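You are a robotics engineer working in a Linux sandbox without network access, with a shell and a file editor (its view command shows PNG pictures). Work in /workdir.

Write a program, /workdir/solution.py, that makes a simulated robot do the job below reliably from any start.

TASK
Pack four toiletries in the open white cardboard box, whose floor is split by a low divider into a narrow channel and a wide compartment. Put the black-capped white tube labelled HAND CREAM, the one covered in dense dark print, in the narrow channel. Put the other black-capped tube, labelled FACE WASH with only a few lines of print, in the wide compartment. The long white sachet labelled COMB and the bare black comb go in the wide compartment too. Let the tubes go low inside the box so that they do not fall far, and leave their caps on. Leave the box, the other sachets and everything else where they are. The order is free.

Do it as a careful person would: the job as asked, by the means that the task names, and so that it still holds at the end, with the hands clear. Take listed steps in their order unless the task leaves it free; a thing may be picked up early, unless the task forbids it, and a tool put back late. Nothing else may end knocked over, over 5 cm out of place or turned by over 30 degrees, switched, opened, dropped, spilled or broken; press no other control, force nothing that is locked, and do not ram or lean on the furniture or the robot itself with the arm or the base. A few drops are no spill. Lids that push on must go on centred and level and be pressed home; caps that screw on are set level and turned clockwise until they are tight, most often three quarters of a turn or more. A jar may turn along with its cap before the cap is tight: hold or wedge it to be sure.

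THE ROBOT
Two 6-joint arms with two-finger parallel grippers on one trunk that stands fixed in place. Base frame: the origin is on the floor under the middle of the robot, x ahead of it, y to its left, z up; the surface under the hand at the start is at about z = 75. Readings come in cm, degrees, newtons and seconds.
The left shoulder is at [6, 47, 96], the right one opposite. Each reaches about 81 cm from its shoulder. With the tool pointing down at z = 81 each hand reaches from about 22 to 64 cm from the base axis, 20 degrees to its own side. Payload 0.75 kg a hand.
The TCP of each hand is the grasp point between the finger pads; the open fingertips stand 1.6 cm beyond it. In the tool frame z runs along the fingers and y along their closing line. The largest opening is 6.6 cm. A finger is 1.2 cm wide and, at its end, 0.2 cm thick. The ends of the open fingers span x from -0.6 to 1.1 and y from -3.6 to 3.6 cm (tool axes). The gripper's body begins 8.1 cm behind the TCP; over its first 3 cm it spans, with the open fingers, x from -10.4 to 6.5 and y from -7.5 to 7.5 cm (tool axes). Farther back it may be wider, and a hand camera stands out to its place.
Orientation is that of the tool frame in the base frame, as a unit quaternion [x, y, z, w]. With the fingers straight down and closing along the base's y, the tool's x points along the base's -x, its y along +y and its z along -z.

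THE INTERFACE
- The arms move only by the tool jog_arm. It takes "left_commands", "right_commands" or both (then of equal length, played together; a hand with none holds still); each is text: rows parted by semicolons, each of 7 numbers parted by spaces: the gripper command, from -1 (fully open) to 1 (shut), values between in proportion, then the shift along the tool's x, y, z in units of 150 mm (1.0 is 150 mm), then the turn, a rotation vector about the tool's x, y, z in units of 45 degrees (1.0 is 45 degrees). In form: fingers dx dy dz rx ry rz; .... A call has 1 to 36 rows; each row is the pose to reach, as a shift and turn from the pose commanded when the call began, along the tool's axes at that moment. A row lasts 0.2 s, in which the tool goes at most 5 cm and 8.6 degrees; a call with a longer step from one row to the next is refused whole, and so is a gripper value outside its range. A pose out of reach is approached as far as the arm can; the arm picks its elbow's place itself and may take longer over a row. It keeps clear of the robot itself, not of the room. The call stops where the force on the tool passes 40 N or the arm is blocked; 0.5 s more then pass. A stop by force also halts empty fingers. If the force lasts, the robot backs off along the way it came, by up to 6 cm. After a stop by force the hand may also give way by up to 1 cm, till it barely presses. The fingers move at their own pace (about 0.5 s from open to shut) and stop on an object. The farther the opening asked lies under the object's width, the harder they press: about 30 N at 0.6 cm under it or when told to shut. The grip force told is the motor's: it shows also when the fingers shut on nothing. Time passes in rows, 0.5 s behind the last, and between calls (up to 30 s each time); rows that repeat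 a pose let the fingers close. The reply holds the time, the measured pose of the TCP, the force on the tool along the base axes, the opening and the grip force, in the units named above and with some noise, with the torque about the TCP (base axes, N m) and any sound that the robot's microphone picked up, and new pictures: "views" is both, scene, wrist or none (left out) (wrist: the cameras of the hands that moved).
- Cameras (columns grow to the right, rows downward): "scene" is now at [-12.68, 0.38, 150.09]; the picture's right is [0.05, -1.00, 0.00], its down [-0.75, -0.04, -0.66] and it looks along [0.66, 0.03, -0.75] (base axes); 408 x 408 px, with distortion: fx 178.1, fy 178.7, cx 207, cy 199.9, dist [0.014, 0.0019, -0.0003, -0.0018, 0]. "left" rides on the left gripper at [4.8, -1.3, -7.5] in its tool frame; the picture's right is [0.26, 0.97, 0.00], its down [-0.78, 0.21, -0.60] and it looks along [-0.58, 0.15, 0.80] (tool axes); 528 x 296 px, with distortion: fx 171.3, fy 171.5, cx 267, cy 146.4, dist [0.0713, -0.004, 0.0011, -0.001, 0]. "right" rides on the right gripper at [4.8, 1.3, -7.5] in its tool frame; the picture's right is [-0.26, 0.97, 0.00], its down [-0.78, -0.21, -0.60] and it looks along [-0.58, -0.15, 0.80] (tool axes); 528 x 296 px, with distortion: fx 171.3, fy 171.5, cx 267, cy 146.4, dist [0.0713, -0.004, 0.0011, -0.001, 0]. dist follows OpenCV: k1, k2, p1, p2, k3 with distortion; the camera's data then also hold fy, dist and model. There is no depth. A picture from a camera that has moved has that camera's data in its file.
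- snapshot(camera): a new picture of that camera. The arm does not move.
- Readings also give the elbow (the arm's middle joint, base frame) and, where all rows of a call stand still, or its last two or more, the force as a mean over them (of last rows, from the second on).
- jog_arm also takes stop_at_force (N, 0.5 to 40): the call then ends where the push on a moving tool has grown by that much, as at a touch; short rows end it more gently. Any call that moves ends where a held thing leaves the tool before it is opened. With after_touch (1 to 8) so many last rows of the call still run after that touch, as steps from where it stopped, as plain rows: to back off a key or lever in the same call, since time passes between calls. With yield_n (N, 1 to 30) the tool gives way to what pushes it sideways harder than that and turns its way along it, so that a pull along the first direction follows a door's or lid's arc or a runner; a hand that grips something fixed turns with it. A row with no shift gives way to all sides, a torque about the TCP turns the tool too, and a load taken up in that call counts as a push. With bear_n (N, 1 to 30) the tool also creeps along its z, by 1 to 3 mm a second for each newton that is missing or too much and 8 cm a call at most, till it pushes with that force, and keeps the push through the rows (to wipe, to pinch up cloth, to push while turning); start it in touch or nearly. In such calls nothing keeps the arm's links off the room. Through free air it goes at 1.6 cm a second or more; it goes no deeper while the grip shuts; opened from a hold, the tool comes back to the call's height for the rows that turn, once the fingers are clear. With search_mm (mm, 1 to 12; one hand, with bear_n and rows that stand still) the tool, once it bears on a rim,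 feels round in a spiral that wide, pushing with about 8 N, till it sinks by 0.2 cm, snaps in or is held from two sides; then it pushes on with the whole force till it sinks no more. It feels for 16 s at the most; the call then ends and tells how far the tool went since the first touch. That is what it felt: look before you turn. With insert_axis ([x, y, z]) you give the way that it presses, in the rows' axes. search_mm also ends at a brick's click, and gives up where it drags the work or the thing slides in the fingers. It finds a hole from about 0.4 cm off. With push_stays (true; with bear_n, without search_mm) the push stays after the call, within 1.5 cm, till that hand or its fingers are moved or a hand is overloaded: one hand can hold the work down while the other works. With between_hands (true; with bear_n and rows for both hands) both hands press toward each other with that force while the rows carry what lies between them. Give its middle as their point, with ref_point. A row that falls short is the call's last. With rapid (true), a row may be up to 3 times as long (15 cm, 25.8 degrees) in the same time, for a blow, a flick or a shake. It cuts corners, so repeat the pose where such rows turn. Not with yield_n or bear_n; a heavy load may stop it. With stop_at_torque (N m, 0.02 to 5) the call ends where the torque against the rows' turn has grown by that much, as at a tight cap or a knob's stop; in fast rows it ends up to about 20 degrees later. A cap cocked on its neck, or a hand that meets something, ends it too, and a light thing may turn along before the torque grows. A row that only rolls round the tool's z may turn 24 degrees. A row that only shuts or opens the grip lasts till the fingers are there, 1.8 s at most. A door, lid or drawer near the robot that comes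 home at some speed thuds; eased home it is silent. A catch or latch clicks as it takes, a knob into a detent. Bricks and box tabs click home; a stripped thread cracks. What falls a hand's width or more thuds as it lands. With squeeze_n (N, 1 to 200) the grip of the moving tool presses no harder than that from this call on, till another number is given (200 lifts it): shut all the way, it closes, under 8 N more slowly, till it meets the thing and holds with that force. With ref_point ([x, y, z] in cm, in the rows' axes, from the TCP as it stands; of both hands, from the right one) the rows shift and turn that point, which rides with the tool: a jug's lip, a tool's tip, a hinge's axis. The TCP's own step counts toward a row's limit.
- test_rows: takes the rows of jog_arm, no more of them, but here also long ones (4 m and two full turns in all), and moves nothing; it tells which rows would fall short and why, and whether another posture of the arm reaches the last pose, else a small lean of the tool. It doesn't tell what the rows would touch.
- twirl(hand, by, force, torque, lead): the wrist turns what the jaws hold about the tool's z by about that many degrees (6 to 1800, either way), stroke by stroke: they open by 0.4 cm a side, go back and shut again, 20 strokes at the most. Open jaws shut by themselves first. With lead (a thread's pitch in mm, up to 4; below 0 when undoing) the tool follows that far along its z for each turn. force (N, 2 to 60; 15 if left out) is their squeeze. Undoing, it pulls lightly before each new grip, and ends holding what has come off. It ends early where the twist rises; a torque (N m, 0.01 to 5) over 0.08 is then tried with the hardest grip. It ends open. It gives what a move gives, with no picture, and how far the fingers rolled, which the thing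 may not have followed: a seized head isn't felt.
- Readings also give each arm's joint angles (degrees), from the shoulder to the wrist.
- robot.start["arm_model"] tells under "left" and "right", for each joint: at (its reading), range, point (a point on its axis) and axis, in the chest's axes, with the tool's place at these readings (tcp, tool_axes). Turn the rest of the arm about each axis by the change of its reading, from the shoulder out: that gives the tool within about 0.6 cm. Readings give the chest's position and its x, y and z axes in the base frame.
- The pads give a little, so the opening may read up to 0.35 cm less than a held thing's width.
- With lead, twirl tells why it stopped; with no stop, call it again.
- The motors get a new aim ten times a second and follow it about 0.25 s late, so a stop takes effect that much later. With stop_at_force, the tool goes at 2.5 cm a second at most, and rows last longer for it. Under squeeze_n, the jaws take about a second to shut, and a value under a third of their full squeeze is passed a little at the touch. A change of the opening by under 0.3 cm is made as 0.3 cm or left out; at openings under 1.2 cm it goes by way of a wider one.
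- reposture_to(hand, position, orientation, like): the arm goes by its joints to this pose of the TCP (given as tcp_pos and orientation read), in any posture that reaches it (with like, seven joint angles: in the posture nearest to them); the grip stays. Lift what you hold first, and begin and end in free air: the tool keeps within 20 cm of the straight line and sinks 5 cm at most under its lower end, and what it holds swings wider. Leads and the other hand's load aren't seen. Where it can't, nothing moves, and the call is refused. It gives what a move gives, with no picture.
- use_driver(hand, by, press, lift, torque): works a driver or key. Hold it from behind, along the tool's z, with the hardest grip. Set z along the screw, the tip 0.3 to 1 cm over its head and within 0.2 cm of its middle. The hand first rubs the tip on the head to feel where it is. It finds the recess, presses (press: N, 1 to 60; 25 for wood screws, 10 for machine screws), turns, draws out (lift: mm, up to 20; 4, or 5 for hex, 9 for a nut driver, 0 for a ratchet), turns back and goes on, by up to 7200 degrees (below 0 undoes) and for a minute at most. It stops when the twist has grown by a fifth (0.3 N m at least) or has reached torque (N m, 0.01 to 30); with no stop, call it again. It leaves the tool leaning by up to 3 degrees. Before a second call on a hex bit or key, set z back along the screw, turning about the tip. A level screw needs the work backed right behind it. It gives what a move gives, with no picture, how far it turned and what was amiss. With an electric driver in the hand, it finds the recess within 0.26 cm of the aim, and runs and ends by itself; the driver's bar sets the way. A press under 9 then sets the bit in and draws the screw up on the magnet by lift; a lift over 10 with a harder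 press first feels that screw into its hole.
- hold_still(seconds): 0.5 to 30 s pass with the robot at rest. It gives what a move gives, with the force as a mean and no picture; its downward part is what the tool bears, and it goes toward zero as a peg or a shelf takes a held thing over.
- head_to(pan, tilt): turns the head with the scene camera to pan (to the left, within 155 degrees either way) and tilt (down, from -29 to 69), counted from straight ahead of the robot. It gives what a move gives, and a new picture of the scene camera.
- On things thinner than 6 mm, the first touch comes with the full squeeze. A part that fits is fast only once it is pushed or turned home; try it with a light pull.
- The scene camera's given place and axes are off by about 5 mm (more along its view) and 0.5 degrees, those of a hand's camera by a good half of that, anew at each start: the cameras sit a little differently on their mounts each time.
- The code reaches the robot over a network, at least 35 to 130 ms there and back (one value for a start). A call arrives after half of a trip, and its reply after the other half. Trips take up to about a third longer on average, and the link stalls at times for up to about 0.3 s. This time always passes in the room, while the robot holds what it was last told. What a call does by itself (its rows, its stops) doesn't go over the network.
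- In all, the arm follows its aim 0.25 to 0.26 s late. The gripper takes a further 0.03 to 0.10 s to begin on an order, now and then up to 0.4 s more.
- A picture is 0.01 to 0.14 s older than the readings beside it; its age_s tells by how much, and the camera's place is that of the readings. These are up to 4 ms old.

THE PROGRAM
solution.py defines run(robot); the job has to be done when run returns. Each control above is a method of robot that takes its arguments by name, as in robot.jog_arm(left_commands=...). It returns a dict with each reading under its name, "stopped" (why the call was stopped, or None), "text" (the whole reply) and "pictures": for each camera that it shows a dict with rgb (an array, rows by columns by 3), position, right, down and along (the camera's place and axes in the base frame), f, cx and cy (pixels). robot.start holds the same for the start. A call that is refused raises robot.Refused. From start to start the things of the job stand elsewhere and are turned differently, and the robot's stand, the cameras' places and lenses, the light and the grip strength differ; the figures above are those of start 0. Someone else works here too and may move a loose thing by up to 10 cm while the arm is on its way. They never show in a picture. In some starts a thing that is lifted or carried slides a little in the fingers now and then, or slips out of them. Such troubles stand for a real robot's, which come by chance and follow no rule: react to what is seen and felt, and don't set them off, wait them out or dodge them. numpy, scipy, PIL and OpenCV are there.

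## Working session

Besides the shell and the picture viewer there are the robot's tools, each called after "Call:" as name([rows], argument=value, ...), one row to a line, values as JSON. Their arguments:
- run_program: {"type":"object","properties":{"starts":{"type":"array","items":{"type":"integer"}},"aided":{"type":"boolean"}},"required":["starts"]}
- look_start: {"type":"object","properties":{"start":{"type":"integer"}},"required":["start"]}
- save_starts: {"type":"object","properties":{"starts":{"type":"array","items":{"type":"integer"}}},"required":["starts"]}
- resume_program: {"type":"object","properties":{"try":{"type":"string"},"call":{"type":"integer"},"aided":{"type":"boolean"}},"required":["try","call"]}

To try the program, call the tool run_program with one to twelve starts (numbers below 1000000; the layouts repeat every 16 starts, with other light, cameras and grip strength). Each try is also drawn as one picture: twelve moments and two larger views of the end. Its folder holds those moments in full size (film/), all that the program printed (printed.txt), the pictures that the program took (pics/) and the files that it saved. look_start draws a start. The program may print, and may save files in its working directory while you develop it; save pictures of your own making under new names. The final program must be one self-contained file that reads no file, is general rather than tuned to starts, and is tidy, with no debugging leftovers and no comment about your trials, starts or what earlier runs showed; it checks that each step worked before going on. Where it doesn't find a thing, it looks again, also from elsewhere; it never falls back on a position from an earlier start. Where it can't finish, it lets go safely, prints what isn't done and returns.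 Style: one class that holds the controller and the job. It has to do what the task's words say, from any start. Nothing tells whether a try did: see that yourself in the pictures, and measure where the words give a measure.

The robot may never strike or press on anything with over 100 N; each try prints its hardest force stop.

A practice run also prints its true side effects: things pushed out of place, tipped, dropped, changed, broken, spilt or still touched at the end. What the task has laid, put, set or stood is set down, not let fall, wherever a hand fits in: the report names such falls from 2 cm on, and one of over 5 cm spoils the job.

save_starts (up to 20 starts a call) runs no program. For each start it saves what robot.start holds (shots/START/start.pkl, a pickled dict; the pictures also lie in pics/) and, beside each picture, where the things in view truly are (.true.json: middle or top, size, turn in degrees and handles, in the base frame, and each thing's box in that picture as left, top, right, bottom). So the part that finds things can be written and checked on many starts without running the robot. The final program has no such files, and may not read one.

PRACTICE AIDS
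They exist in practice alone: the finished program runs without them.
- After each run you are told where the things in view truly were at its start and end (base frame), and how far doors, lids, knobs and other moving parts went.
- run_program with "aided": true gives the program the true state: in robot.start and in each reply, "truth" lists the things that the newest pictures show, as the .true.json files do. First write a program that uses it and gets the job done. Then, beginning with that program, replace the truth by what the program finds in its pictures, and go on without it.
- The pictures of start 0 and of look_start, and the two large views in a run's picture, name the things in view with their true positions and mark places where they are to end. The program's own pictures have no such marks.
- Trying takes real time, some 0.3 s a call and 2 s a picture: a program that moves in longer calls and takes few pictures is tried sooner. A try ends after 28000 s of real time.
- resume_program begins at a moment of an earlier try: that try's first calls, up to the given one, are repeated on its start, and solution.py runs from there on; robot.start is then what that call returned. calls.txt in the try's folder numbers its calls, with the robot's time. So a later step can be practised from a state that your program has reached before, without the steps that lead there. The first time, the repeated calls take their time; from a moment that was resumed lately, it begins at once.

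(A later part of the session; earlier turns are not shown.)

```bash
cd /workdir && cat src/d_plan.py src/c_arm.py
```

```text
# ---------------------------------------------------------------- planning

GRIP_RANGE = {"tube": (-3.2, 3.4), "sachet": (-0.4, 0.4), "comb": (-7.5, 7.5)}
# The fingers' opening before they take a thing and after they let it go. They pinch up a fold of the sachet's film.
PICK_GAP = {"tube": 5.4, "sachet": 3.6, "comb": 4.0}
FREE_GAP = {"tube": 4.2, "sachet": 4.2, "comb": 3.1}
BALANCE = {"tube": (-1.3, 0, 0.98), "sachet": (0, 0, 0.45), "comb": (-0.3, 0.1, 0.2)}
MARGIN = {"tube": 0.9, "sachet": 2.4, "comb": 0.9}
MAX_PITCH = 42
TIP_X, TIP_Z = (-0.3, 0.85), 1.6
PADS = np.array([0.3, 0, 0.9])
# Each compartment's floor, from its low to its high corner.
NARROW = np.array([(-11.1, 8.15), (11.1, 11.9)])
WIDE = np.array([(-11.1, -10.6), (11.1, 4.3)])
COMPARTMENT = {"hand cream": NARROW, "sachet": WIDE, "comb": WIDE, "face wash": WIDE}


def in_box(local):
    """Whether a pose, given in the box's frame, is within its walls."""
    return bool(np.all(np.abs(local[:2, 3]) < BOX_IN))


def in_compartment(name, local):
    """Whether a thing at this pose, given in the box's frame, lies in its compartment."""
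    (_, low), (_, high) = COMPARTMENT[name]
    ends = apply(local, SHAPES[KIND[name]][[0, -1], :3])
    _, across, height = ends.mean(0)
    if COMPARTMENT[name] is NARROW:
        return in_box(local) and low + 0.8 < across < high - 0.5 and height < 2.6
    return in_box(local) and low + 0.3 < across < high - 0.3 and ends[:, 1].max() < high + 2 and height < 5


def minimise(cost, low, high, start=None, size=48, rounds=50):
    """Differential evolution; cost takes one array for each parameter."""
    rng = np.random.default_rng(0)
    crowd = rng.uniform(low, high, (5 * size, len(low)))
    if start is not None:
        crowd[:size] = np.clip(start + 0.1 * (crowd[:size] - crowd.mean(0)), low, high)
    costs = cost(*crowd.T)
    keep = np.argsort(costs)[:size]
    crowd, costs = crowd[keep], costs[keep]
    for _ in range(rounds):
        leader = crowd[np.argsort(costs)[rng.integers(size // 6, size=size)]]
        step = rng.uniform(0.3, 0.9, (size, 1)) * (leader - crowd + rng.permutation(crowd) - rng.permutation(crowd))
        trial = np.clip(crowd + step * (rng.random(crowd.shape) < 0.85), low, high)
        trial_costs = cost(*trial.T)
        better = trial_costs < costs
        crowd[better], costs[better] = trial[better], trial_costs[better]
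    return float(costs.min()), crowd[np.argmin(costs)]


def width_at(kind, spot):
    return 2 * section_at(kind, spot)[..., 3]


def grip_pose(kind, spot, pitch, flip):
    """The tool in a thing's frame: fingertips on the surface, pads on either side of the spot."""
    rotation = turn("zy", 180 * flip, -pitch) @ DOWN
    section = section_at(kind, spot)
    height = np.max([-rotation[..., 2, :] @ (x, 0, TIP_Z) for x in TIP_X], 0)
    pad = np.mean(TIP_X) * rotation[..., 0]
    pad += rotation[..., 2] * ((section[..., 2] - height - pad[..., 2]) / rotation[..., 2, 2])[..., None]
    return pose(vector(spot - pad[..., 0], section[..., 1], height), rotation)


def grip_cost(kind, spot, pitch):
    taper = np.abs(width_at(kind, spot + 0.9) - width_at(kind, spot - 0.9)) if kind == "comb" else 0
    return 0.4 * (pitch / MAX_PITCH) ** 2 + 0.012 * (spot - BALANCE[kind][0]) ** 2 + 3 * taper


def pick_cost(hand, kind, tool, box, solids):
    """Cost of coming down to this pose with open fingers."""
    fingers = finger_points(PICK_GAP[kind])
    points = np.vstack([fingers[::2], BODY[hand]])
    steps = np.array([tool, raised(hand, tool, 6), raised(hand, tool, 13)])
    return (strain(hand, steps).max(0) + 2 * crowding(clearance(hand, steps, points, box).min(0), 1.2)
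            + crowding(solid_distance(apply(tool, fingers[fingers[:, 2] > -2]), solids), 0.6))


def lay_pose(kind, box, solids, u, v, yaw, slope, roll, lift):
    """A thing over a place of the box's floor, lift above first touch; also the height of what it touches."""
    thing = box @ pose(vector(u, v, 0), turn("zyx", yaw, slope, roll))
    points = apply(thing, HULLS[kind])
    ground = np.full(points.shape[:-1], box[2, 3] + FLOOR)
    for frame, low, high in solids:
        out = np.abs(apply(inv(frame), points) - np.add(low, high) / 2) - np.subtract(high, low) / 2
        ground = np.maximum(ground, frame[2, 3] + high[2] - 2 * excess(out[..., :2].max(-1)))
    thing[..., 2, 3] += (ground - points[..., 2]).max(-1) + lift
    return thing, ground.max(-1) - box[2, 3] - FLOOR


def lay_cost(hand, name, grip, box, solids, *place):
    """Cost of letting go there: mostly how far the thing's middle has still to fall."""
    kind = KIND[name]
    thing, pile = lay_pose(kind, box, solids, *place)
    tool = thing @ grip
    fingers = finger_points(FREE_GAP[kind])
    body = np.vstack([fingers[::2], BODY[hand]])
    load = apply(inv(grip), HULLS[kind])
    steps = np.array([tool, *(raised(hand, tool, height) for height in (5, 10, 15))])
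    room = np.minimum(clearance(hand, steps[:3], body, box).min(0), clearance(hand, steps, load, box).min(0))
    blocks = [(box, *block) for block in BLOCKS]
    tips = apply(tool, fingers[fingers[:, 2] > -2])
    fall = apply(thing, [BALANCE[kind]])[..., 0, 2] - BALANCE[kind][2] - box[2, 3] - FLOOR
    lying = apply(flat_pose(*place[:3], FLOOR), HULLS[kind])
    low, high = COMPARTMENT[name]
    if COMPARTMENT[name] is NARROW:
        fit = (0.5 * excess(0.4 - solid_distance(apply(box, lying), blocks))
               + 2 * excess(0.25 - solid_distance(apply(thing, HULLS[kind]), blocks)))
    else:
        fit = crowding(np.minimum(lying[..., :2] - low, high - lying[..., :2]).min((-2, -1)), MARGIN[kind])
        if kind != "tube":
            floor_taken = np.minimum(lying[..., 1].max(-1) - low[1], high[1] - lying[..., 1].min(-1))
            fit = fit + 0.2 * (floor_taken - width_at(kind, 5))
    stubbing = excess(0.3 - solid_distance(tips, blocks + solids)) + excess(box[2, 3] + FLOOR - tips[..., 2].min(-1))
    return (fall + 0.2 * excess(fall - pile) ** 2 - 0.3 * pile + fit
            + strain(hand, steps).max(0) + 2 * crowding(room, 1.2) + 3 * stubbing)


def lay_bounds(name, yaw):
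    """Limits of the place, turn, slope, roll and lift of a thing that points about along yaw."""
    (u0, v0), (u1, v1) = COMPARTMENT[name]
    if COMPARTMENT[name] is NARROW:
        return (u0, (v0 + v1) / 2 - 0.1, yaw - 1, -60, -35, 0), (u1, (v0 + v1) / 2 + 0.1, yaw + 1, 60, 35, 2)
    return (u0, v0, yaw - 90, -45, -30, 0), (u1, v1, yaw + 90, 45, 30, 2)


def plan_packing(hand, name, thing, box, solids, packed):
    """The cheapest grip and place, as (cost, grip, place); with thing None, any grip may be had."""
    kind, (first, last) = KIND[name], GRIP_RANGE[KIND[name]]
    plans = []
    for flip, yaw in itertools.product((0, 1), (0, 180)):
        def cost(spot, pitch, *place):
            grip = grip_pose(kind, spot, pitch, flip)
            total = grip_cost(kind, spot, pitch) + lay_cost(hand, name, grip, box, packed, *place)
            return total if thing is None else total + pick_cost(hand, kind, thing @ grip, box, solids)

        low, high = lay_bounds(name, yaw)
        total, best = minimise(cost, (first, -MAX_PITCH, *low), (last, MAX_PITCH, *high))
        plans.append((total, (*best[:2], flip), best[2:]))
    return min(plans, key=lambda plan: plan[0])


def plan_place(hand, name, grip, box, packed, start):
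    """The cheapest place for a thing as it is held, as (cost, place)."""
    low, high = lay_bounds(name, 180 * np.rint(start[2] / 180))
    return minimise(lambda *place: lay_cost(hand, name, grip, box, packed, *place), low, high, start)


def table_cost(kind, there, box, solids):
    """Cost of lying on the table too near the box, the other things or the robot."""
    points = apply(there, HULLS[kind])
    room = np.minimum(solid_distance(points, solids + [(box, *BOX_SOLID)]),
                      points[..., 0].min(-1) - max(DECK_X + 3, box[0, 3] - 40))
    return crowding(room, 2)


def plan_relay(giver, taker, kind, thing, second, box, solids):
    """A grip and a free place on the table from where the taker gets the second grip, as (cost, grip, pose)."""
    first, last = GRIP_RANGE[kind]
    plans = []
    for flip in (0, 1):
        def cost(spot, pitch, x, y, yaw):
            grip, there = grip_pose(kind, spot, pitch, flip), flat_pose(x, y, yaw)
            return (grip_cost(kind, spot, pitch) + pick_cost(giver, kind, thing @ grip, box, solids)
                    + pick_cost(giver, kind, there @ grip, box, solids) + table_cost(kind, there, box, solids)
                    + pick_cost(taker, kind, there @ second, box, solids) + 0.002 * np.abs(y - box[1, 3]))

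        total, best = minimise(cost, (first, -MAX_PITCH, DECK_X, box[1, 3] - 25, -180),
                               (last, MAX_PITCH, box[0, 3], box[1, 3] + 20, 180), size=72)
        plans.append((total, (*best[:2], flip), flat_pose(*best[2:])))
    return min(plans, key=lambda plan: plan[0])


def plan_rest(hand, kind, grip, origin, box, solids):
    """A pose on the table, near the origin and as flat as the hand allows, for a thing as it is held."""
    x0, y0, yaw0 = *origin[:2, 3], yaw_of(origin)

    def resting(x, y, yaw, slope):
        there = pose(vector(x, y, 0), turn("zy", yaw, slope))
        there[..., 2, 3] = TABLE_Z - apply(there, HULLS[kind])[..., 2].min(-1)
        return there

    def cost(x, y, yaw, slope):
        tool = resting(x, y, yaw, slope) @ grip
        return (np.abs(slope) / 20 + 0.03 * np.hypot(x - x0, y - y0) + 0.001 * np.abs(yaw - yaw0)
                + crowding(apply(tool, BODY[hand])[..., 2].min(-1) - TABLE_Z, 3)
                + pick_cost(hand, kind, tool, box, solids) + table_cost(kind, flat_pose(x, y, yaw), box, solids))

    low, high = (DECK_X, y0 - 15, yaw0 - 180, -70), (box[0, 3] + 10, y0 + 15, yaw0 + 180, 70)
    return resting(*minimise(cost, low, high, (x0, y0, yaw0, 0), size=72)[1])


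def plan_view(hand, picture, mount, targets, distance, box, now):
    """A pose from which the hand's camera sees the targets past its open fingers, as (cost, pose)."""
    free = np.pad(1 - finger_mask(picture, mount, OPEN), 1).astype(np.uint8)
    margin = cv2.distanceTransform(free, cv2.DIST_L2, 3) - cv2.distanceTransform(1 - free, cv2.DIST_L2, 3)
    points = np.vstack([finger_points(OPEN)[::4], BODY[hand]])
    middle = targets.mean(0)
    local = apply(inv(box), targets)

    def tool_at(x, y, z, yaw, pitch):
        return pose(vector(x, y, z), turn("zy", yaw, -pitch) @ DOWN)

    def cost(*parameters):
        tool = tool_at(*parameters)
        camera = tool @ mount
        uv = project(picture, apply(inv(camera), targets))[0]
        within = np.clip(uv, 0, np.subtract(free.shape[::-1], 3))
        short = excess(12 - sample(margin, within + 1)) + np.abs(uv - within).sum(-1)
        ray = (inv(box) @ camera)[:, None, :3, 3] - local
        at_rim = local[:, :2] + ray[..., :2] * ((RIM - local[:, 2]) / np.maximum(ray[..., 2], 1))[..., None]
        walled = (np.abs(local[:, :2]) < BOX_IN).all(-1) * excess(np.abs(at_rim) - BOX_IN).max(-1)
        return (3 * np.tanh(short / 40 + walled / 3).mean(-1) + 3 * strain(hand, tool)
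                + 3 * crowding(clearance(hand, tool, points, box), 3.5) + 0.3 * (parameters[4] / 45) ** 2
                + (np.linalg.norm(camera[:, :3, 3] - middle, axis=1) / distance - 1) ** 2
                + 0.001 * np.abs(joints(hand, tool) - now).max(-1))

    total, best = minimise(cost, (*(middle[:2] - 25), TABLE_Z + 9, -180, -25),
                           (*(middle[:2] + 25), TABLE_Z + 35, 180, 50))
    return total, tool_at(*best)


def find_slide(picture, blocked, to_camera, held, pattern):
    """How a tube has slid and swung in the tool's frame since its print gave this pattern, and how well it matches."""
    strokes, tone = lettering(picture, blocked), channels(picture)[1]

    def moved(x, z, swing, skew):
        return pose(PADS + vector(x, 0, z), turn("yz", swing, skew)) @ pose(-PADS)

    def likeness(*slide):
        return print_pattern(picture, strokes, to_camera @ moved(*slide) @ held) @ pattern

    def cost(x, z, swing, skew):
        return (0.05 * (x ** 2 + z ** 2) + 0.02 * ((swing / 50) ** 2 + (skew / 5) ** 2) - likeness(x, z, swing, skew)
                - 0.6 * cap_contrast(picture, tone, blocked, to_camera @ moved(x, z, swing, skew) @ held))

    slide = np.zeros(4)
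    if likeness(*slide) < 0.5:
        heavy_end_down = np.sign(PADS[0] - apply(held, [BALANCE["tube"]])[0, 0])
        least, best = min((minimise(cost, (-2, -1, swing - 20, -8), (2, 1, swing + 20, 8), size=120, rounds=30)
                           for swing in heavy_end_down * np.arange(0, 90, 25)), key=lambda found: found[0])
        print("slide", round(likeness(*slide), 2), round(cost(*slide), 2), round(least, 2), round(likeness(*best), 2), np.round(best, 1))  # dev
        if least < min(-0.45, cost(*slide) - 0.2):
            slide = best
    return moved(*slide), -cost(*slide)


# ---------------------------------------------------------------- the arms

UPPER_ARM = np.array([5.955, 0, 30.0])
FOREARM = 30.0
WRIST_TO_TCP = 19.98
# The wrist's distance from the shoulder: beyond the easy reach, joint friction reads as a large force.
EASY_REACH, REACH = 56.0, 60.0
WRIST_TO_TOOL = np.array([[0, 0, 1.0], [0, 1, 0], [-1, 0, 0]])
JOINT_LOW = np.array([-150, -90, 20, -115, 12, -166])
JOINT_HIGH = np.array([150, 67, 170, 115, 114, 166])
DECK_X, DECK_Z = 17.5, 83.5
OPEN = 6.6


def shoulder(hand):
    return np.array([6.0, 47.0 * SIDE[hand], 96.0])


def forward(hand, q):
    """The tool's pose at these joint angles."""
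    s, q = SIDE[hand], np.moveaxis(q, -1, 0)
    upper = turn("zy", -s * q[0], q[1])
    fore = upper @ turn("y", q[2] - 90)
    tool = fore @ turn("xyx", -s * q[3], q[4], -s * q[5]) @ WRIST_TO_TOOL
    return pose(shoulder(hand) + upper @ UPPER_ARM + FOREARM * fore[..., 0] + WRIST_TO_TCP * tool[..., 2], tool)


def wrist_of(hand, tool):
    """The wrist as seen from the shoulder."""
    return tool[..., :3, 3] - WRIST_TO_TCP * tool[..., :3, 2] - shoulder(hand)


def joints(hand, tool):
    """The joint angles for this pose of the tool, elbow up and wrist bent down."""
    s, w = SIDE[hand], wrist_of(hand, tool)
    a, b, d = np.linalg.norm(UPPER_ARM), FOREARM, np.linalg.norm(w, axis=-1)
    crook = np.arctan2(UPPER_ARM[0], UPPER_ARM[2])
    at_shoulder = np.arccos(np.clip((a * a + d * d - b * b) / (2 * a * d), -1, 1))
    at_elbow = np.arccos(np.clip((a * a + b * b - d * d) / (2 * a * b), -1, 1))
    heading, lean, bend = np.degrees([np.arctan2(w[..., 1], w[..., 0]), np.arccos(w[..., 2] / d) - crook - at_shoulder,
                                      np.pi + crook - at_elbow])
    m = np.swapaxes(turn("zy", heading, lean + bend - 90), -1, -2) @ tool[..., :3, :3] @ WRIST_TO_TOOL.T
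    twist, flex, roll = np.degrees([np.arctan2(m[..., 1, 0], -m[..., 2, 0]), np.arccos(np.clip(m[..., 0, 0], -1, 1)),
                                    np.arctan2(m[..., 0, 1], m[..., 0, 2])])
    return np.stack([-s * heading, lean, bend, -s * twist, flex, -s * roll], -1)


def strain(hand, tool):
    """Cost of stretching the arm to a pose; it is steep beyond what the arm can do."""
    q, reach = joints(hand, tool), np.linalg.norm(wrist_of(hand, tool), axis=-1)
    return (0.06 * excess(reach - EASY_REACH) ** 2 + 10 * excess(reach - REACH)
            + 2 * (excess(JOINT_LOW - q) + excess(q - JOINT_HIGH)).sum(-1))


def raised(hand, tool, height):
    """The pose so much higher, drawn toward the shoulder so that a stretched arm stretches no more."""
    reach = np.clip(np.linalg.norm(wrist_of(hand, tool), axis=-1), EASY_REACH, REACH)
    tool = pose(tool[..., :3, 3] + vector(0, 0, height), tool[..., :3, :3])
    w = wrist_of(hand, tool)
    radius = np.linalg.norm(w[..., :2], axis=-1)
    tool[..., :2, 3] -= w[..., :2] * excess(1 - np.sqrt(excess(reach ** 2 - w[..., 2] ** 2)) / radius)[..., None]
    return tool


def row_count(hand, q):
    """How many rows each step of a series of joint angles takes at full pace."""
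    tools = forward(hand, q)
    steps = inv(tools[:-1]) @ tools[1:]
    spin = np.degrees(Rotation.from_matrix(steps[:, :3, :3]).magnitude())
    return np.maximum(np.linalg.norm(steps[:, :3, 3], axis=1) / 4, spin / 7)


def wire_box(low, high, step=1.2):
    corners = np.array(list(itertools.product(*zip(low, high))), float)
    return np.vstack([along(corners[i], corners[j], step) for i in range(8) for j in range(i) if i ^ j in (1, 2, 4)])


def finger_points(gap):
    lines = [along(a, b, 0.9)[:-1] for side in (-1, 1) for corner in finger_slices(gap, side).swapaxes(0, 1)
             for a, b in zip(corner, corner[1:])]
    return np.vstack(lines)


def body_points(hand):
    """Rail, both camera housings, motor and wrist, in the tool's frame."""
    y = -1.3 * SIDE[hand]
    return np.unique(np.vstack([
        wire_box((-1.7, -7.5, -10.4), (2.2, 7.5, -7.5), 1.5), wire_box((4.5, y - 0.9, -9.4), (6.5, y + 0.9, -7.3), 2.5),
        wire_box((-10.4, -3, -13.9), (-6, 3, -9.9), 2.5), wire_box((-6, -3, -13), (-3.4, 3, -12), 3),
        wire_box((-3.4, -2.6, -17), (2, 2.6, -10), 2), wire_box((-3, -3, -23), (3, 3, -17), 2)]), axis=0)


BODY = {hand: body_points(hand) for hand in SIDE}


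# ---------------------------------------------------------------- room to move

def corner_distance(aside, above):
    return np.hypot(excess(aside), excess(above)) + np.minimum(np.maximum(aside, above), 0)


def clearance(hand, tool, points, box):
    """Least distance of points of the tool, and of the forearm, from the box's walls and the robot's deck."""
    local = inv(box) @ tool
    inside = np.all(np.abs(local[..., :2, 3]) < BOX_IN, -1)[..., None]

    def from_walls(p):
        u, v = np.abs(p[..., 0]), np.abs(p[..., 1])
        aside = np.where(inside, np.minimum(BOX_IN[0] - u, BOX_IN[1] - v), np.maximum(u - BOX_OUT[0], v - BOX_OUT[1]))
        return corner_distance(aside, p[..., 2] - RIM).min(-1)

    q = joints(hand, tool)
    elbow = shoulder(hand) + turn("zy", -SIDE[hand] * q[..., 0], q[..., 1]) @ UPPER_ARM
    forearm = np.linspace(shoulder(hand) + wrist_of(hand, tool), elbow, 10, axis=-2)
    world = apply(tool, points)
    return np.minimum.reduce([from_walls(apply(local, points)), from_walls(apply(inv(box), forearm)) - 3,
                              corner_distance(world[..., 0] - DECK_X, world[..., 2] - DECK_Z).min(-1) - 0.5])


def solid_distance(points, solids):
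    """Least distance of points from solids, each a pose with its low and high corner."""
    least = np.full(points.shape[:-2], 9.0)
    for frame, low, high in solids:
        out = np.abs(apply(inv(frame), points) - np.add(low, high) / 2) - np.subtract(high, low) / 2
        least = np.minimum(least, corner_distance(np.maximum(out[..., 0], out[..., 1]), out[..., 2]).min(-1))
    return least


def crowding(distance, wanted):
    """Cost of having less room than wanted; it grows steeply below half of that."""
    return excess(1 - distance / wanted) ** 2 + 5 * excess(wanted / 2 - distance)
```

```bash
cd /workdir && cat src/a_geom.py src/b_things.py
```

```text
"""Pack two tubes, a sachet and a comb into the compartments of an open box.

Lengths are in cm and angles in degrees. Poses are 4 x 4 transforms, in the base frame unless said otherwise.
"""
import contextlib
import itertools

import cv2
import numpy as np
from scipy import ndimage
from scipy.spatial.transform import Rotation

TABLE_Z = 75.0
DOWN = np.diag([-1.0, 1.0, -1.0])
SIDE = {"left": 1, "right": -1}

# The box: x away from the robot, y to the left, origin under its middle.
BOX_OUT = np.array([11.7, 15.7])
BOX_IN = np.array([11.1, 15.1])
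RIM = 15.0
FLOOR = 0.3
BOX_SOLID = np.r_[-BOX_OUT, 0], np.r_[BOX_OUT, RIM]
DIVIDER = ((-11.1, 4.3, FLOOR), (11.1, 8.15, 2.55))
BLOCKS = (DIVIDER,
          ((-11.1, 11.9, FLOOR), (-2.3, 15.1, 2.6)),
          ((3.8, 11.9, FLOOR), (11.1, 15.1, 2.6)),
          ((-11.1, -15.1, FLOOR), (11.1, -10.6, 2.3)))
WALLS = (((-11.7, -15.7, 0), (-11.1, 15.7, RIM)), ((11.1, -15.7, 0), (11.7, 15.7, RIM)),
         ((-11.7, -15.7, 0), (11.7, -15.1, RIM)), ((-11.7, 15.1, 0), (11.7, 15.7, RIM)))


# ---------------------------------------------------------------- poses

def turn(axes, *angles):
    """Product of turns about the named axes; arrays of angles give a stack."""
    out = np.eye(3)
    for axis, angle in zip(axes, angles):
        i, j, k = np.roll((0, 1, 2), -"xyz".index(axis))
        c, s = np.cos(np.radians(angle)), np.sin(np.radians(angle))
        step = np.zeros(np.shape(c) + (3, 3))
        step[..., i, i], step[..., j, j], step[..., k, k], step[..., j, k], step[..., k, j] = 1, c, c, -s, s
        out = out @ step
    return out


def vector(x, y, z):
    return np.stack(np.broadcast_arrays(x, y, z), -1).astype(float)


def excess(x):
    return np.maximum(x, 0)


def pose(position=(0, 0, 0), rotation=np.eye(3)):
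    """4 x 4 transform, or a stack of them."""
    position, rotation = np.asarray(position, float), np.asarray(rotation, float)
    out = np.zeros(np.broadcast_shapes(position.shape[:-1], rotation.shape[:-2]) + (4, 4))
    out[..., :3, :3], out[..., :3, 3], out[..., 3, 3] = rotation, position, 1
    return out


def flat_pose(x, y, yaw, z=TABLE_Z):
    return pose(vector(x, y, z), turn("z", yaw))


def inv(t):
    back = np.swapaxes(t[..., :3, :3], -1, -2)
    return pose(-(back @ t[..., :3, 3:])[..., 0], back)


def apply(t, points):
    return np.asarray(points, float) @ np.swapaxes(t[..., :3, :3], -1, -2) + t[..., None, :3, 3]


def nudged(t, x):
    """Pose t shifted by x[:3] and turned about its own origin by x[3:], in the outer axes."""
    return pose(t[:3, 3] + x[:3], Rotation.from_rotvec(x[3:6], degrees=True).as_matrix() @ t[:3, :3])


def difference(a, b):
    """The x for which nudged(b, x) is a."""
    spin = Rotation.from_matrix(a[:3, :3] @ b[:3, :3].T).as_rotvec(degrees=True)
    return np.r_[a[:3, 3] - b[:3, 3], spin]


def yaw_of(t):
    return np.degrees(np.arctan2(t[..., 1, 0], t[..., 0, 0]))


def along(a, b, step):
    return np.linspace(a, b, max(2, int(np.ceil(np.linalg.norm(np.subtract(a, b)) / step)) + 1))


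# ---------------------------------------------------------------- pictures

def camera_pose(picture):
    axes = np.array([picture["right"], picture["down"], picture["along"]], float).T
    return pose(picture["position"], Rotation.from_matrix(axes).as_matrix())


def project(picture, points):
    """Pixels of points given in the camera's frame, and which of them are in view."""
    depth = np.maximum(points[..., 2], 1e-3)
    x, y = np.clip(points[..., 0] / depth, -2.5, 2.5), np.clip(points[..., 1] / depth, -2.5, 2.5)
    k1, k2, p1, p2, k3 = picture["dist"]
    r2 = np.minimum(x * x + y * y, 4)
    k = 1 + r2 * (k1 + r2 * (k2 + r2 * k3))
    u = picture["cx"] + picture["f"] * (x * k + 2 * p1 * x * y + p2 * (r2 + 2 * x * x))
    v = picture["cy"] + picture["fy"] * (y * k + p1 * (r2 + 2 * y * y) + 2 * p2 * x * y)
    rows, cols = picture["rgb"].shape[:2]
    return np.stack([u, v], -1), (depth > 0.5) & (u > 1) & (u < cols - 2) & (v > 1) & (v < rows - 2)


def sample(image, uv):
    if not len(uv):
        return np.zeros((0, 1), np.float32)
    uv = uv.astype(np.float32).reshape(len(uv), -1, 2)
    return cv2.remap(image, uv[..., 0], uv[..., 1], cv2.INTER_LINEAR, borderMode=cv2.BORDER_REPLICATE)


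def channels(picture):
    """Log brightness in blue, where white stands out from wood, and in red, where black does."""
    rgb = cv2.GaussianBlur(picture["rgb"].astype(np.float32), (0, 0), 0.7)
    return np.log(rgb[..., 2] + 20), np.log(rgb[..., 0] + 20)


def edge_points(segments, step):
    """Rows of point, tangent, way to the brighter side, channel, and whether that side is known."""
    rows = []
    for a, b, bright, channel, known in segments:
        tangent = np.subtract(b, a) / np.linalg.norm(np.subtract(b, a))
        line = along(a, b, step)
        rows += [np.r_[p, tangent, bright, channel, known] for p in (line[1:] + line[:-1]) / 2]
    return np.array(rows)


def hidden(points, eye, solids):
    """Which points the axis-parallel solids hide from the eye."""
    ray = eye - points
    ray = np.where(np.abs(ray) < 1e-9, 1e-9, ray)
    out = np.zeros(len(points), bool)
    for low, high in solids:
        a, b = (np.add(low, 0.03) - points) / ray, (np.subtract(high, 0.03) - points) / ray
        enter, leave = np.minimum(a, b).max(1), np.maximum(a, b).min(1)
        out |= (enter < leave) & (leave > 0) & (enter < 1)
    return out


def linearise(picture, edges, to_camera, x, blocked):
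    """Pixels, normals and normal flow per parameter of those edge points that can be seen."""
    here = to_camera(x)
    uv, seen = project(picture, apply(here, edges[:, :3]))
    tangent = project(picture, apply(here, edges[:, :3] + 0.05 * edges[:, 3:6]))[0] - uv
    length = np.linalg.norm(tangent, axis=1)
    tangent /= length[:, None] + 1e-9
    normal = tangent[:, ::-1] * [1, -1]
    side = project(picture, apply(here, edges[:, :3] + 0.05 * edges[:, 6:9]))[0] - uv
    normal *= np.where((side * normal).sum(1) < 0, -1, 1)[:, None]
    flow = np.stack([((project(picture, apply(to_camera(x + 0.01 * e), edges[:, :3]))[0] - uv) * normal).sum(1)
                     for e in np.eye(len(x))], 1) / 0.01
    seen &= length > 0.02
    seen &= sample(blocked, uv)[:, 0] < 0.5
    return edges[seen], uv[seen], tangent[seen], normal[seen], flow[seen]


def edge_strength(planes, blocked, edges, uv, tangent, normal, reach):
    """Contrast of the wanted kind at each pixel's step along every point's normal."""
    steps = np.arange(-reach - 1, reach + 2)
    line = uv[:, None] + steps[None, :, None] * normal[:, None]
    profiles = [sum(sample(plane, line + k * tangent[:, None]) for k in (-2, -1, 0, 1, 2)) / 5 for plane in planes]
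    profile = np.where(edges[:, 9:10] > 0, profiles[1], profiles[0])
    slope = (profile[:, 2:] - profile[:, :-2]) / 2
    slope = np.where(edges[:, 10:11] > 0, np.maximum(slope, 0), np.abs(slope))
    return slope * (sample(blocked, line[:, 1:-1]) < 0.5)


def register(picture, model, to_camera, sigma, blocked=None, search=40):
    """Fit model edges to a picture.

    to_camera(x) takes the model into the camera's frame, sigma is the prior spread of x about
    zero and model(eye) gives the edge points. Returns x, its information matrix and the support:
    the share of the points that lie on an edge, or less where the ends or one long side are missed.
    """
    sigma = np.asarray(sigma, float)
    planes = channels(picture)
    blocked = np.zeros(planes[0].shape, np.float32) if blocked is None else blocked
    rng = np.random.default_rng(0)
    x = np.zeros(len(sigma))
    prior = np.diag(sigma ** -2)

    def visible(x):
        return linearise(picture, model(inv(to_camera(x))[:3, 3]), to_camera, x, blocked)

    for reach, spread in ((search, 1.0), (search // 3, 0.4)) if search else ():
        edges, uv, tangent, normal, flow = visible(x)
        if len(edges) < 12:
            return x, prior, 0.0
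        table = np.tanh(edge_strength(planes, blocked, edges, uv, tangent, normal, reach) / 0.03)
        table -= ndimage.uniform_filter1d(table, 15, axis=1)
        trials = rng.normal(size=(3000, len(x))) * sigma * spread
        for blur in reach * np.array([0.1, 0.08, 0.06, 0.045, 0.03, 0.02]):
            soft = ndimage.gaussian_filter1d(table, max(blur, 0.7), axis=1) * max(blur, 1)
            soft[:, [0, -1]] = 0
            index = np.clip(np.rint(trials @ flow.T).astype(int) + reach, 0, 2 * reach)
            score = soft[np.arange(len(edges)), index].mean(1) - 0.004 * (((x + trials) / sigma) ** 2).sum(1)
            elite = trials[np.argsort(-score)[:60]]
            scatter = np.linalg.cholesky(np.linalg.inv(flow.T @ flow / len(flow) / (1.5 * blur) ** 2
                                                       + prior / (0.4 * spread) ** 2))
            trials = np.vstack([elite, np.repeat(elite, 40, 0) + rng.normal(size=(2400, len(x))) @ scatter.T])
        x = x + elite[0]

    for reach in (5, 4, 3, 3, 3):
        edges, uv, tangent, normal, flow = visible(x)
        if len(edges) < 12:
            return x, prior, 0.0
        table = edge_strength(planes, blocked, edges, uv, tangent, normal, reach)
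        steps = np.arange(-reach, reach + 1)
        peak = np.argmax(table * np.exp(-0.5 * (steps / reach) ** 2), 1).clip(1, 2 * reach - 1)
        before, top, after = (table[np.arange(len(peak)), peak + k] for k in (-1, 0, 1))
        offset = steps[peak] + np.clip(0.5 * (after - before) / np.maximum(2 * top - before - after, 1e-6), -1, 1)
        found = (top > 0.01) & (top >= before) & (top >= after)
        step = np.zeros(len(x))
        for _ in range(4):
            miss = offset - flow @ step
            weight = found * np.tanh(top / 0.04) / (1 + miss ** 2) / 6
            information = flow.T @ (flow * weight[:, None]) + prior
            step = np.linalg.solve(information, flow.T @ (weight * offset) - prior @ x)
        x = x + step
    good, across = found & (np.abs(miss) < 1.5), np.abs(edges[:, 3]) < 0.5
    parts = across, ~across & (edges[:, 1] > 0), ~across & (edges[:, 1] < 0)
    support = min([good.mean()] + [good[part].mean() + 0.35 for part in parts if part.sum() > 5])
    return x, information, float(support)


def box_segments():
    """The edges of the box, each with the way to its brighter side where that is known."""
    out = []
    corners = np.array([(1, 1), (-1, 1), (-1, -1), (1, -1)])
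    for a, b in zip(corners, np.roll(corners, -1, 0)):
        outward = np.r_[(a + b) / 2, 0]
        out.append((np.r_[a * BOX_OUT, RIM], np.r_[b * BOX_OUT, RIM], -outward, 0, 1))
        out.append((np.r_[a * BOX_IN, RIM], np.r_[b * BOX_IN, RIM], outward, 0, 1))
        out.append((np.r_[a * BOX_OUT, 0], np.r_[b * BOX_OUT, 0], (0, 0, 1), 0, 1))
        out.append((np.r_[a * BOX_OUT, 0], np.r_[a * BOX_OUT, RIM], -outward, 0, 0))
        out.append((np.r_[a * BOX_IN, 2.6], np.r_[a * BOX_IN, RIM], outward, 0, 0))
    for (x0, y0, _), (x1, y1, z) in BLOCKS:
        for y, way in ((y0, 1), (y1, -1)):
            if abs(y) < BOX_IN[1]:
                out.append(((x0, y, z), (x1, y, z), (0, way, 0), 0, 1))
        for x, way in ((x0, 1), (x1, -1)):
            out.append(((x, y0, z), (x, y1, z), (way, 0, 0), 0, 1))
    return out


BOX_EDGES = edge_points(box_segments(), 0.7)
BOX_OUTLINE = np.vstack([BOX_EDGES[BOX_EDGES[:, 2] == RIM][::2],
                         edge_points([(np.r_[-BOX_OUT, 0], np.r_[BOX_OUT * (-1, 1), 0], (1, 0, 0), 0, 1)], 1.4)])


def box_model(eye):
    return BOX_EDGES[~hidden(BOX_EDGES[:, :3], eye, WALLS + BLOCKS)]


def finger_edges(gap):
    """The outline of the fingertips in the tool's frame, as a hand's camera sees it."""
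    half, out = gap / 2, []
    for s in (-1, 1):
        out.append(((-0.1, s * half, 1.6), (-2.06, s * (half + 0.6), -3), (-1, -s, 0), 1, 1))
        out.append(((-0.1, s * half, 1.6), (0.84, s * half, 1.6), (0, -s, 0.5), 1, 1))
        out.append(((0.84, s * (half + 0.25), 1.6), (1.49, s * (half + 1.52), -1.5), (1, 0, 0.3), 1, 1))
    return edge_points(out, 0.15)


def finger_slices(gap, side):
    """Corners of a finger's cross-sections from its tip to the rail: z, x from and to, y from and to."""
    slices = ((1.6, -0.3, 0.85, 0, 0.25), (-3, -2.1, 1.85, 0.4, 2.2), (-4.1, -2.5, 2.9, 0.5, 2.6),
              (-5.2, -2.8, 3.25, 0.6, 2.8), (-6, -2.4, 2.6, 0.7, 2.8), (-7.5, -1.7, 2.2, 0.7, 2.8))
    return np.array([[(x, side * (gap / 2 + y), z) for x, y in ((x0, y0), (x1, y0), (x1, y1), (x0, y1))]
                     for z, x0, x1, y0, y1 in slices])


def silhouette(picture, to_camera, solids, grow):
    """Mask of convex solids, each given by its corners."""
    mask = np.zeros(picture["rgb"].shape[:2], np.uint8)
    for corners in solids:
        a, b = np.triu_indices(len(corners), 1)
        points = apply(to_camera, np.linspace(corners[a], corners[b], 12).reshape(-1, 3))
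        points = points[points[:, 2] > 0.4 * np.abs(points[:, :2]).max(1)]
        if len(points) > 2:
            cv2.fillConvexPoly(mask, cv2.convexHull(np.rint(project(picture, points)[0]).astype(np.int32)), 1)
    return cv2.dilate(mask, np.ones((2 * grow + 1, 2 * grow + 1), np.uint8)).astype(np.float32)


def finger_mask(picture, mount, gap):
    parts = [slices[i:i + 2].reshape(-1, 3) for slices in (finger_slices(gap, 1), finger_slices(gap, -1))
             for i in range(len(slices) - 1)]
    return silhouette(picture, inv(mount), parts, 4)


# ---------------------------------------------------------------- the things

def sections(rows):
    rows = np.array(rows, float)
    x = along(rows[0, 0], rows[-1, 0], 0.35)
    return np.stack([np.interp(x, rows[:, 0], column) for column in rows.T], 1)


# Oval cross-sections of each thing as it lies: x, middle y and z, half width, half thickness, blackness.
SHAPES = {
    "tube": sections([(-6.1, 0, 1.31, 1.2, 1.2, 1), (-4.3, 0, 1.2, 1.2, 1.2, 1), (-4.2, 0, 1.19, 1.2, 1.17, 0),
                      (0, 0, 0.9, 1.54, 0.9, 0), (3, 0, 0.69, 1.78, 0.5, 0), (5.05, 0, 0.55, 1.95, 0.08, 0)]),
    "sachet": sections([(-8, 0, 0.45, 2.8, 0.05, 0), (-6, 0, 0.45, 2.72, 0.42, 0),
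                        (6, 0, 0.45, 2.72, 0.42, 0), (8, 0, 0.45, 2.8, 0.05, 0)]),
    "comb": sections([(-9.1, 0.2, 0.2, 1.0, 0.2, 1), (-8.4, 0.15, 0.2, 1.1, 0.2, 1), (-4.4, 0.15, 0.2, 1.1, 0.2, 1),
                      (-1.3, 0.4, 0.2, 0.85, 0.2, 1), (0, 0, 0.2, 1.25, 0.2, 1), (9.1, 0, 0.2, 1.25, 0.2, 1)]),
}
# An altered comb lies on its other side. An altered sachet has been pinched, and only its ends keep their shape.
ALTERED = {"comb": SHAPES["comb"] * (1, -1, 1, 1, 1, 1),
           "sachet": SHAPES["sachet"][np.abs(SHAPES["sachet"][:, 0]) > 3.5]}
SHOULDER_X = -4.25
KIND = {"hand cream": "tube", "face wash": "tube", "sachet": "sachet", "comb": "comb"}


def section_at(kind, x):
    return np.stack([np.interp(x, SHAPES[kind][:, 0], column) for column in SHAPES[kind].T], -1)


def surface(rows, angles):
    """Points round cross-sections, the angles counted from +y toward +z."""
    x, y, z, a, b = (rows[..., k, None] for k in range(5))
    angles = np.radians(angles)
    return np.stack(np.broadcast_arrays(x, y + a * np.cos(angles), z + b * np.sin(angles)), -1).reshape(-1, 3)


HULLS = {kind: surface(section_at(kind, np.linspace(rows[0, 0], rows[-1, 0], 7)), np.arange(0, 360, 60))
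         for kind, rows in SHAPES.items()}
# Points on a thing's black part and on the pale beside it, and the least contrast between the two.
BLACK = {"tube": (surface(section_at("tube", np.linspace(-5.8, -4.6, 6)), np.linspace(60, 120, 5)),
                  surface(section_at("tube", np.linspace(-3.5, 4, 20)), np.linspace(60, 120, 5)), 0.6),
         "comb": (vector(np.linspace(-8, 8, 30), [[-0.3], [0], [0.3]], 0.4).reshape(-1, 3),
                  vector(np.linspace(-8, 8, 30), [[-2], [2]], 0).reshape(-1, 3), 0.4)}


def outline(kind, eye, altered=False):
    """Edge points of a thing as seen from a point of its own frame."""
    rows = (ALTERED if altered else SHAPES)[kind]
    x, y, z, a, b, black = rows.T
    black = np.rint(black)
    curves = []
    for side in (-1, 1):
        normal = side * np.c_[0 * x, eye[2] - z, y - eye[1]]
        normal /= np.linalg.norm(normal, axis=1)[:, None]
        reach = normal[:, 1:] * np.c_[a, b]
        points = np.c_[x, np.c_[y, z] + reach * np.c_[a, b] / np.linalg.norm(reach, axis=1)[:, None]]
        curves.append((points, normal * (2 * black - 1)[:, None], black))
    facing = np.degrees(np.arctan2(eye[2] - z[0], eye[1] - y[0]))
    ends = [(rows[0], -1, eye[0] < x[0]), (rows[-1], 1, eye[0] > x[-1])]
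    if kind == "tube":
        ends.append((np.r_[section_at(kind, SHOULDER_X)[:5], 0], -1, False))
    for row, way, open_end in ends:
        count = int(2 * row[3] / 0.25)
        if row[4] > 0.5:
            points = surface(row, facing + 180 * open_end + np.linspace(-60, 60, count))
        else:
            points = row[:3] + np.outer(np.linspace(-0.85, 0.85, count), (0, row[3], 0))
        curves.append((points, np.tile((way * (2 * row[5] - 1), 0, 0), (count, 1)), np.full(count, row[5])))
    out = []
    for points, bright, channel in curves:
        tangent = np.gradient(points, axis=0)
        out.append(np.c_[points, tangent / np.linalg.norm(tangent, axis=1)[:, None], bright, channel, 1 + 0 * channel])
    return np.vstack(out)


def thing_mask(picture, to_camera, kind):
    return silhouette(picture, to_camera, [HULLS[kind]], 5)


def box_mask(picture, to_camera):
    corners = np.array(list(itertools.product(*zip(*BOX_SOLID))))
    return silhouette(picture, to_camera, [corners], 0)


def opening_mask(picture, to_camera):
    corners = np.array(list(itertools.product(*zip(-BOX_IN, BOX_IN), [RIM])))
    return silhouette(picture, to_camera, [corners], 0)


def search(picture, camera, edges, low, high, yaws, blocked=None, black=None, cell=0.3):
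    """Try an outline at every place of a level patch and at every turn.

    camera is the camera's pose in the patch's frame, whose z = 0 is what the thing stands on.
    With black, only places count where the thing's black part is black.
    Returns the separate best matches as (score, x, y, yaw), the best first.
    """
    pad = int(np.linalg.norm(edges[:, :2], axis=1).max() / cell) + 2
    xs, ys = (np.arange(a - pad * cell, b + pad * cell, cell) for a, b in zip(low, high))
    grid = np.stack(np.meshgrid(xs, ys, [0.0], indexing="ij"), -1)[:, :, 0]
    planes = channels(picture)
    blocked = np.zeros(planes[0].shape, np.float32) if blocked is None else blocked
    kinds, group = np.unique(np.rint(np.c_[edges[:, 6:10], edges[:, 2] / RIM]), axis=0, return_inverse=True)
    size = len(xs) - 2 * pad, len(ys) - 2 * pad

    def from_above(channel, points):
        uv, seen = project(picture, apply(inv(camera), grid + (0, 0, points[:, 2].mean())))
        seen = (seen & (sample(blocked, uv) < 0.5)).astype(np.float32)
        return cv2.GaussianBlur(sample(planes[channel], uv), (0, 0), 0.8), cv2.erode(seen, np.ones((3, 3)))

    def gather(plane, points, yaw):
        cells = np.rint(points[:, :3] @ turn("z", yaw)[:2].T / cell).astype(int) + pad
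        return sum((plane[i:i + size[0], j:j + size[1]] for i, j in cells), np.zeros(size, np.float32))

    layers = [from_above(int(kind[3]), edges[group == k]) for k, kind in enumerate(kinds)]
    layers = [(np.gradient(tone, cell), seen) for tone, seen in layers]
    patches = [(points[::2], *from_above(1, points)) for points in black[:2]] if black else []
    best, best_yaw = np.full(size, -1, np.float32), np.zeros(size)
    for yaw in yaws:
        total, count = np.zeros((2, 2, *size), np.float32)
        for k, ((dx, dy), seen) in enumerate(layers):
            way = (turn("z", yaw) @ kinds[k, :3]).astype(np.float32)
            across = np.abs(dx * way[1] - dy * way[0])
            fit = np.tanh((dx * way[0] + dy * way[1] - 0.5 * across) / 0.12) * seen
            for side in (0, 1):
                points = edges[(group == k) & ((edges[:, 1] > 0) == side)]
                total[side] += gather(fit, points, yaw)
                count[side] += gather(seen, points, yaw)
        halves = total / np.maximum(count, 0.35 * len(edges))
        score = (halves.min(0) + halves.mean(0)) / 2
        if black:
            (dark, shown), (pale, beside) = ((gather(tone * seen, points, yaw), gather(seen, points, yaw) + 1e-6)
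                                             for points, tone, seen in patches)
            score *= (pale / beside - dark / shown > black[2]) & (np.minimum(shown, beside) > 5)
        best_yaw[score > best] = yaw
        best = np.maximum(best, score)
    peaks = np.argwhere(best == ndimage.maximum_filter(best, int(5 / cell)))
    return sorted(((float(best[i, j]), xs[i + pad], ys[j + pad], best_yaw[i, j]) for i, j in peaks), reverse=True)[:6]


def print_share(picture, to_camera):
    """How much of a tube's upper face is dark print."""
    rows = section_at("tube", np.linspace(-3.2, 4.2, 90))
    uv, seen = project(picture, apply(to_camera, surface(rows, np.linspace(55, 125, 20))))
    face = sample(channels(picture)[1], uv.reshape(90, 20, 2))
    ink = cv2.morphologyEx(face, cv2.MORPH_CLOSE, np.ones((25, 1))) - face
    return float(ink.ravel()[seen].mean()) if seen.any() else 0.0


TUBE_FACE = surface(section_at("tube", np.linspace(-3.2, 4.4, 100)), np.linspace(68, 112, 8))
TUBE_CAP = surface(section_at("tube", np.linspace(-5.6, -4.6, 3)), np.linspace(50, 130, 7))
TUBE_NECK = surface(section_at("tube", np.linspace(-4.0, -3.4, 3)), np.linspace(50, 130, 7))


def lettering(picture, blocked):
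    """The thin dark strokes of a picture, about a mean of zero."""
    ink = cv2.morphologyEx(channels(picture)[1], cv2.MORPH_BLACKHAT, np.ones((9, 9)))
    return np.tanh((cv2.GaussianBlur(ink, (0, 0), 1.2) - cv2.GaussianBlur(ink, (0, 0), 5)) / 0.04) * (1 - blocked)


def print_pattern(picture, strokes, to_camera):
    """The strokes on a tube's upper face as a unit vector, for one pose or a stack of them."""
    uv, seen = project(picture, apply(to_camera, TUBE_FACE))
    pattern = sample(strokes, uv).reshape(seen.shape) * seen
    return pattern / (np.linalg.norm(pattern, axis=-1, keepdims=True) + 1e-6)


def cap_contrast(picture, tone, blocked, to_camera):
    """How much darker than its neck a tube's cap is, for one pose or a stack of them."""
    (cap, cap_seen), (neck, neck_seen) = (project(picture, apply(to_camera, part)) for part in (TUBE_CAP, TUBE_NECK))
    contrast = np.tanh(sample(tone, neck) - sample(tone, cap)) * (1 - sample(blocked, cap))
    return (contrast.reshape(cap_seen.shape) * cap_seen * neck_seen).mean(-1)
```

```bash
cd /workdir && ls runs | sed 's/_.*//' | sort | uniq -c | tail -15; ls runs/032_start112; cat dev/wrap.py; grep -il "stop" runs/032*/printed.txt; grep -i -B3 -A3 "stop" runs/032*/printed.txt | cut -c1-260 | head -60
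```

```text
      6 018
      1 019
      1 020
     12 021
     12 022
      8 023
      6 024
      1 025
      1 026
      1 027
     10 028
     10 029
      8 030
      8 031
     12 032
calls.txt
film.png
log.pkl
notes.txt
ov_003_scene.jpg
ov_005_left.jpg
ov_007_left.jpg
ov_009_left.jpg
ov_011_left.jpg
ov_013_left.jpg
ov_015_left.jpg
ov_020_left.jpg
ov_024_left.jpg
ov_026_left.jpg
ov_031_left.jpg
ov_033_left.jpg
ov_035_left.jpg
ov_037_left.jpg
ov_039_left.jpg
ov_047_left.jpg
ov_050_left.jpg
ov_055_left.jpg
ov_057_left.jpg
ov_060_right.jpg
ov_062_right.jpg
ov_064_right.jpg
ov_066_right.jpg
ov_070_right.jpg
ov_072_right.jpg
ov_081_left.jpg
ov_083_left.jpg
ov_090_left.jpg
ov_092_left.jpg
ov_094_left.jpg
ov_097_left.jpg
ov_102_left.jpg
ov_104_left.jpg
ov_106_left.jpg
ov_108_left.jpg
ov_113_left.jpg
ov_118_left.jpg
ov_120_left.jpg
ov_125_left.jpg
ov_127_left.jpg
ov_129_scene.jpg
ov_131_left.jpg
ov_133_left.jpg
ov_135_left.jpg
ov_137_left.jpg
printed.txt
solution.py


# ================= development wrapper
import pickle, time, traceback, sys


class _Log:
    def __init__(s, robot):
        s._r = robot; s.start = robot.start; s.Refused = robot.Refused; s.log = [('start', {}, robot.start)]
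    def __getattr__(s, name):
        def call(**k):
            r = getattr(s._r, name)(**k)
            e = dict(r)
            if 'pictures' in r:
                e['pictures'] = {c: {**p, 'rgb': None} for c, p in r['pictures'].items()}
            s.log.append((name, k, e))
            return r
        return call


_print = print
_LINES = []
def print(*a):
    _LINES.append(' '.join(map(str, a)))
    _print(*a) if _LINES[-1].startswith(('!', 'Setback', 'Not done')) or 'not in place' in _LINES[-1] or not getattr(print, 'quiet', False) else None
def _note(*a):
    _LINES.append(' '.join(map(str, a)))


class _Dev(Packer):
    TRUE = {'hand cream': 'hand cream tube', 'face wash': 'face wash tube', 'sachet': 'comb sachet', 'comb': 'comb', 'box': 'white box'}
    def __init__(s, robot):
        super().__init__(robot); s.ov = {}; s.moves = []; s.npic = {}
    def n(s): return len(s.robot.log) - 1
    def look(s, camera):
        super().look(camera); s.npic[camera] = s.n()
    def fit(s, camera, name, trusted):
        if camera == 'scene': s.npic[camera] = max(i for i, l in enumerate(s.robot.log) if l[0] == 'head_to')
        sup, x, cov = super().fit(camera, name, trusted)
        p = s.pictures[camera]; key = (s.npic.get(camera, 0), camera)
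        if key not in s.ov:
            s.ov[key] = cv2.resize((255 * (p['rgb'][:, :, ::-1] / 255.) ** .7).astype(np.uint8), None, fx=2, fy=2, interpolation=cv2.INTER_CUBIC)
            cv2.putText(s.ov[key], str(key[0]), (8, 580), 0, 1.2, (0, 255, 255), 2)
        T = inv(s.eye(camera, x)) @ s.where(name, x)
        E = box_model(inv(T)[:3, 3]) if name == 'box' else outline(KIND[name], inv(T)[:3, 3], name in s.altered)
        uv, ok = project(p, apply(T, E[:, :3])); ok &= sample(s.cover(camera, name), uv)[:, 0] < .5
        for q in uv[ok]:
            cv2.circle(s.ov[key], tuple(np.rint((q * 2 + .5) * 16).astype(int)), 26, (0, 0, 255) if sup < .6 else (255, 128, 0) if name == 'box' else (0, 255, 0), -1, cv2.LINE_AA, 4)
        W = s.where(name, x)
        t = [t for t in s.now.get('truth', []) if t['name'] == s.TRUE[name]]
        c = apply(W, [(0, 0, {'tube': .9, 'sachet': .45, 'comb': .2}.get(KIND.get(name), 7.5))])[0]
        rel = difference(inv(s.eye(camera, x)) @ W, inv(s.eye(camera)) @ s.where(name))
        _note('  [%d] fit %s %s sup %.2f n %d' % (s.n(), camera, name, sup, ok.sum()), 'at', np.round(c, 2), round(yaw_of(W), 1),
              'moved %.2f %.1f' % (np.linalg.norm(rel[:3]), np.linalg.norm(rel[3:])),
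              ('err %s tilt %s' % (np.round(c - t[0]['centre'], 2), t[0].get('tilt'))) if t else '', ('hand %s' % np.round(x[PART[name]], 1)) if name in s.holder else '')
        return sup, x, cov
    def send(s, hand, aims, *a, **k):
        q0 = s.angles(hand); c0 = s.command[hand]
        try:
            ok = super().send(hand, aims, *a, **k)
            if not ok: _note('  [%d] STOP' % s.n(), s.robot.log[-2][2]['stopped'], s.robot.log[-2][2][hand + '_joint angles'], 'reach' if 'out of reach' in s.robot.log[-2][2]['text'] else '')
            return ok
        finally:
            s.moves.append((hand, q0, c0, np.array(aims), s.angles(hand), s.n()))
    def settle(s, hand, goal, *a, **k):
        n = s.n(); super().settle(hand, goal, *a, **k)
        _note('  [%d] settle %d calls, goal' % (s.n(), s.n() - n), np.round(goal[:3, 3], 1), 'miss', np.round(difference(s.tool(hand), goal), 2), 'F', s.now[hand + '_force'], 'gap', s.gap(hand), s.now[hand + '_grasp_force'])


def run(robot):
    np.set_printoptions(suppress=True, linewidth=200)
    log = _Log(robot); d = _Dev(log); t0 = time.process_time(); print.quiet = True
    try:
        d.run()
    except Exception:
        _note(traceback.format_exc()); _print('! CRASH', traceback.format_exc()[-600:])
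    _note('offsets', np.round(d.x[PART['left joints']], 1), np.round(d.x[PART['right joints']], 1), 'leads', np.round(d.leads['left'], 1).tolist(), 'cpu %.0f' % (time.process_time() - t0))
    open('notes.txt', 'w').write('\n'.join(_LINES) + '\n')
    pickle.dump({'log': log.log, 'moves': d.moves}, open('log.pkl', 'wb'))
    for (n, c), im in d.ov.items():
        cv2.imwrite('ov_%03d_%s.jpg' % (n, c), im, [cv2.IMWRITE_JPEG_QUALITY, 85])
```

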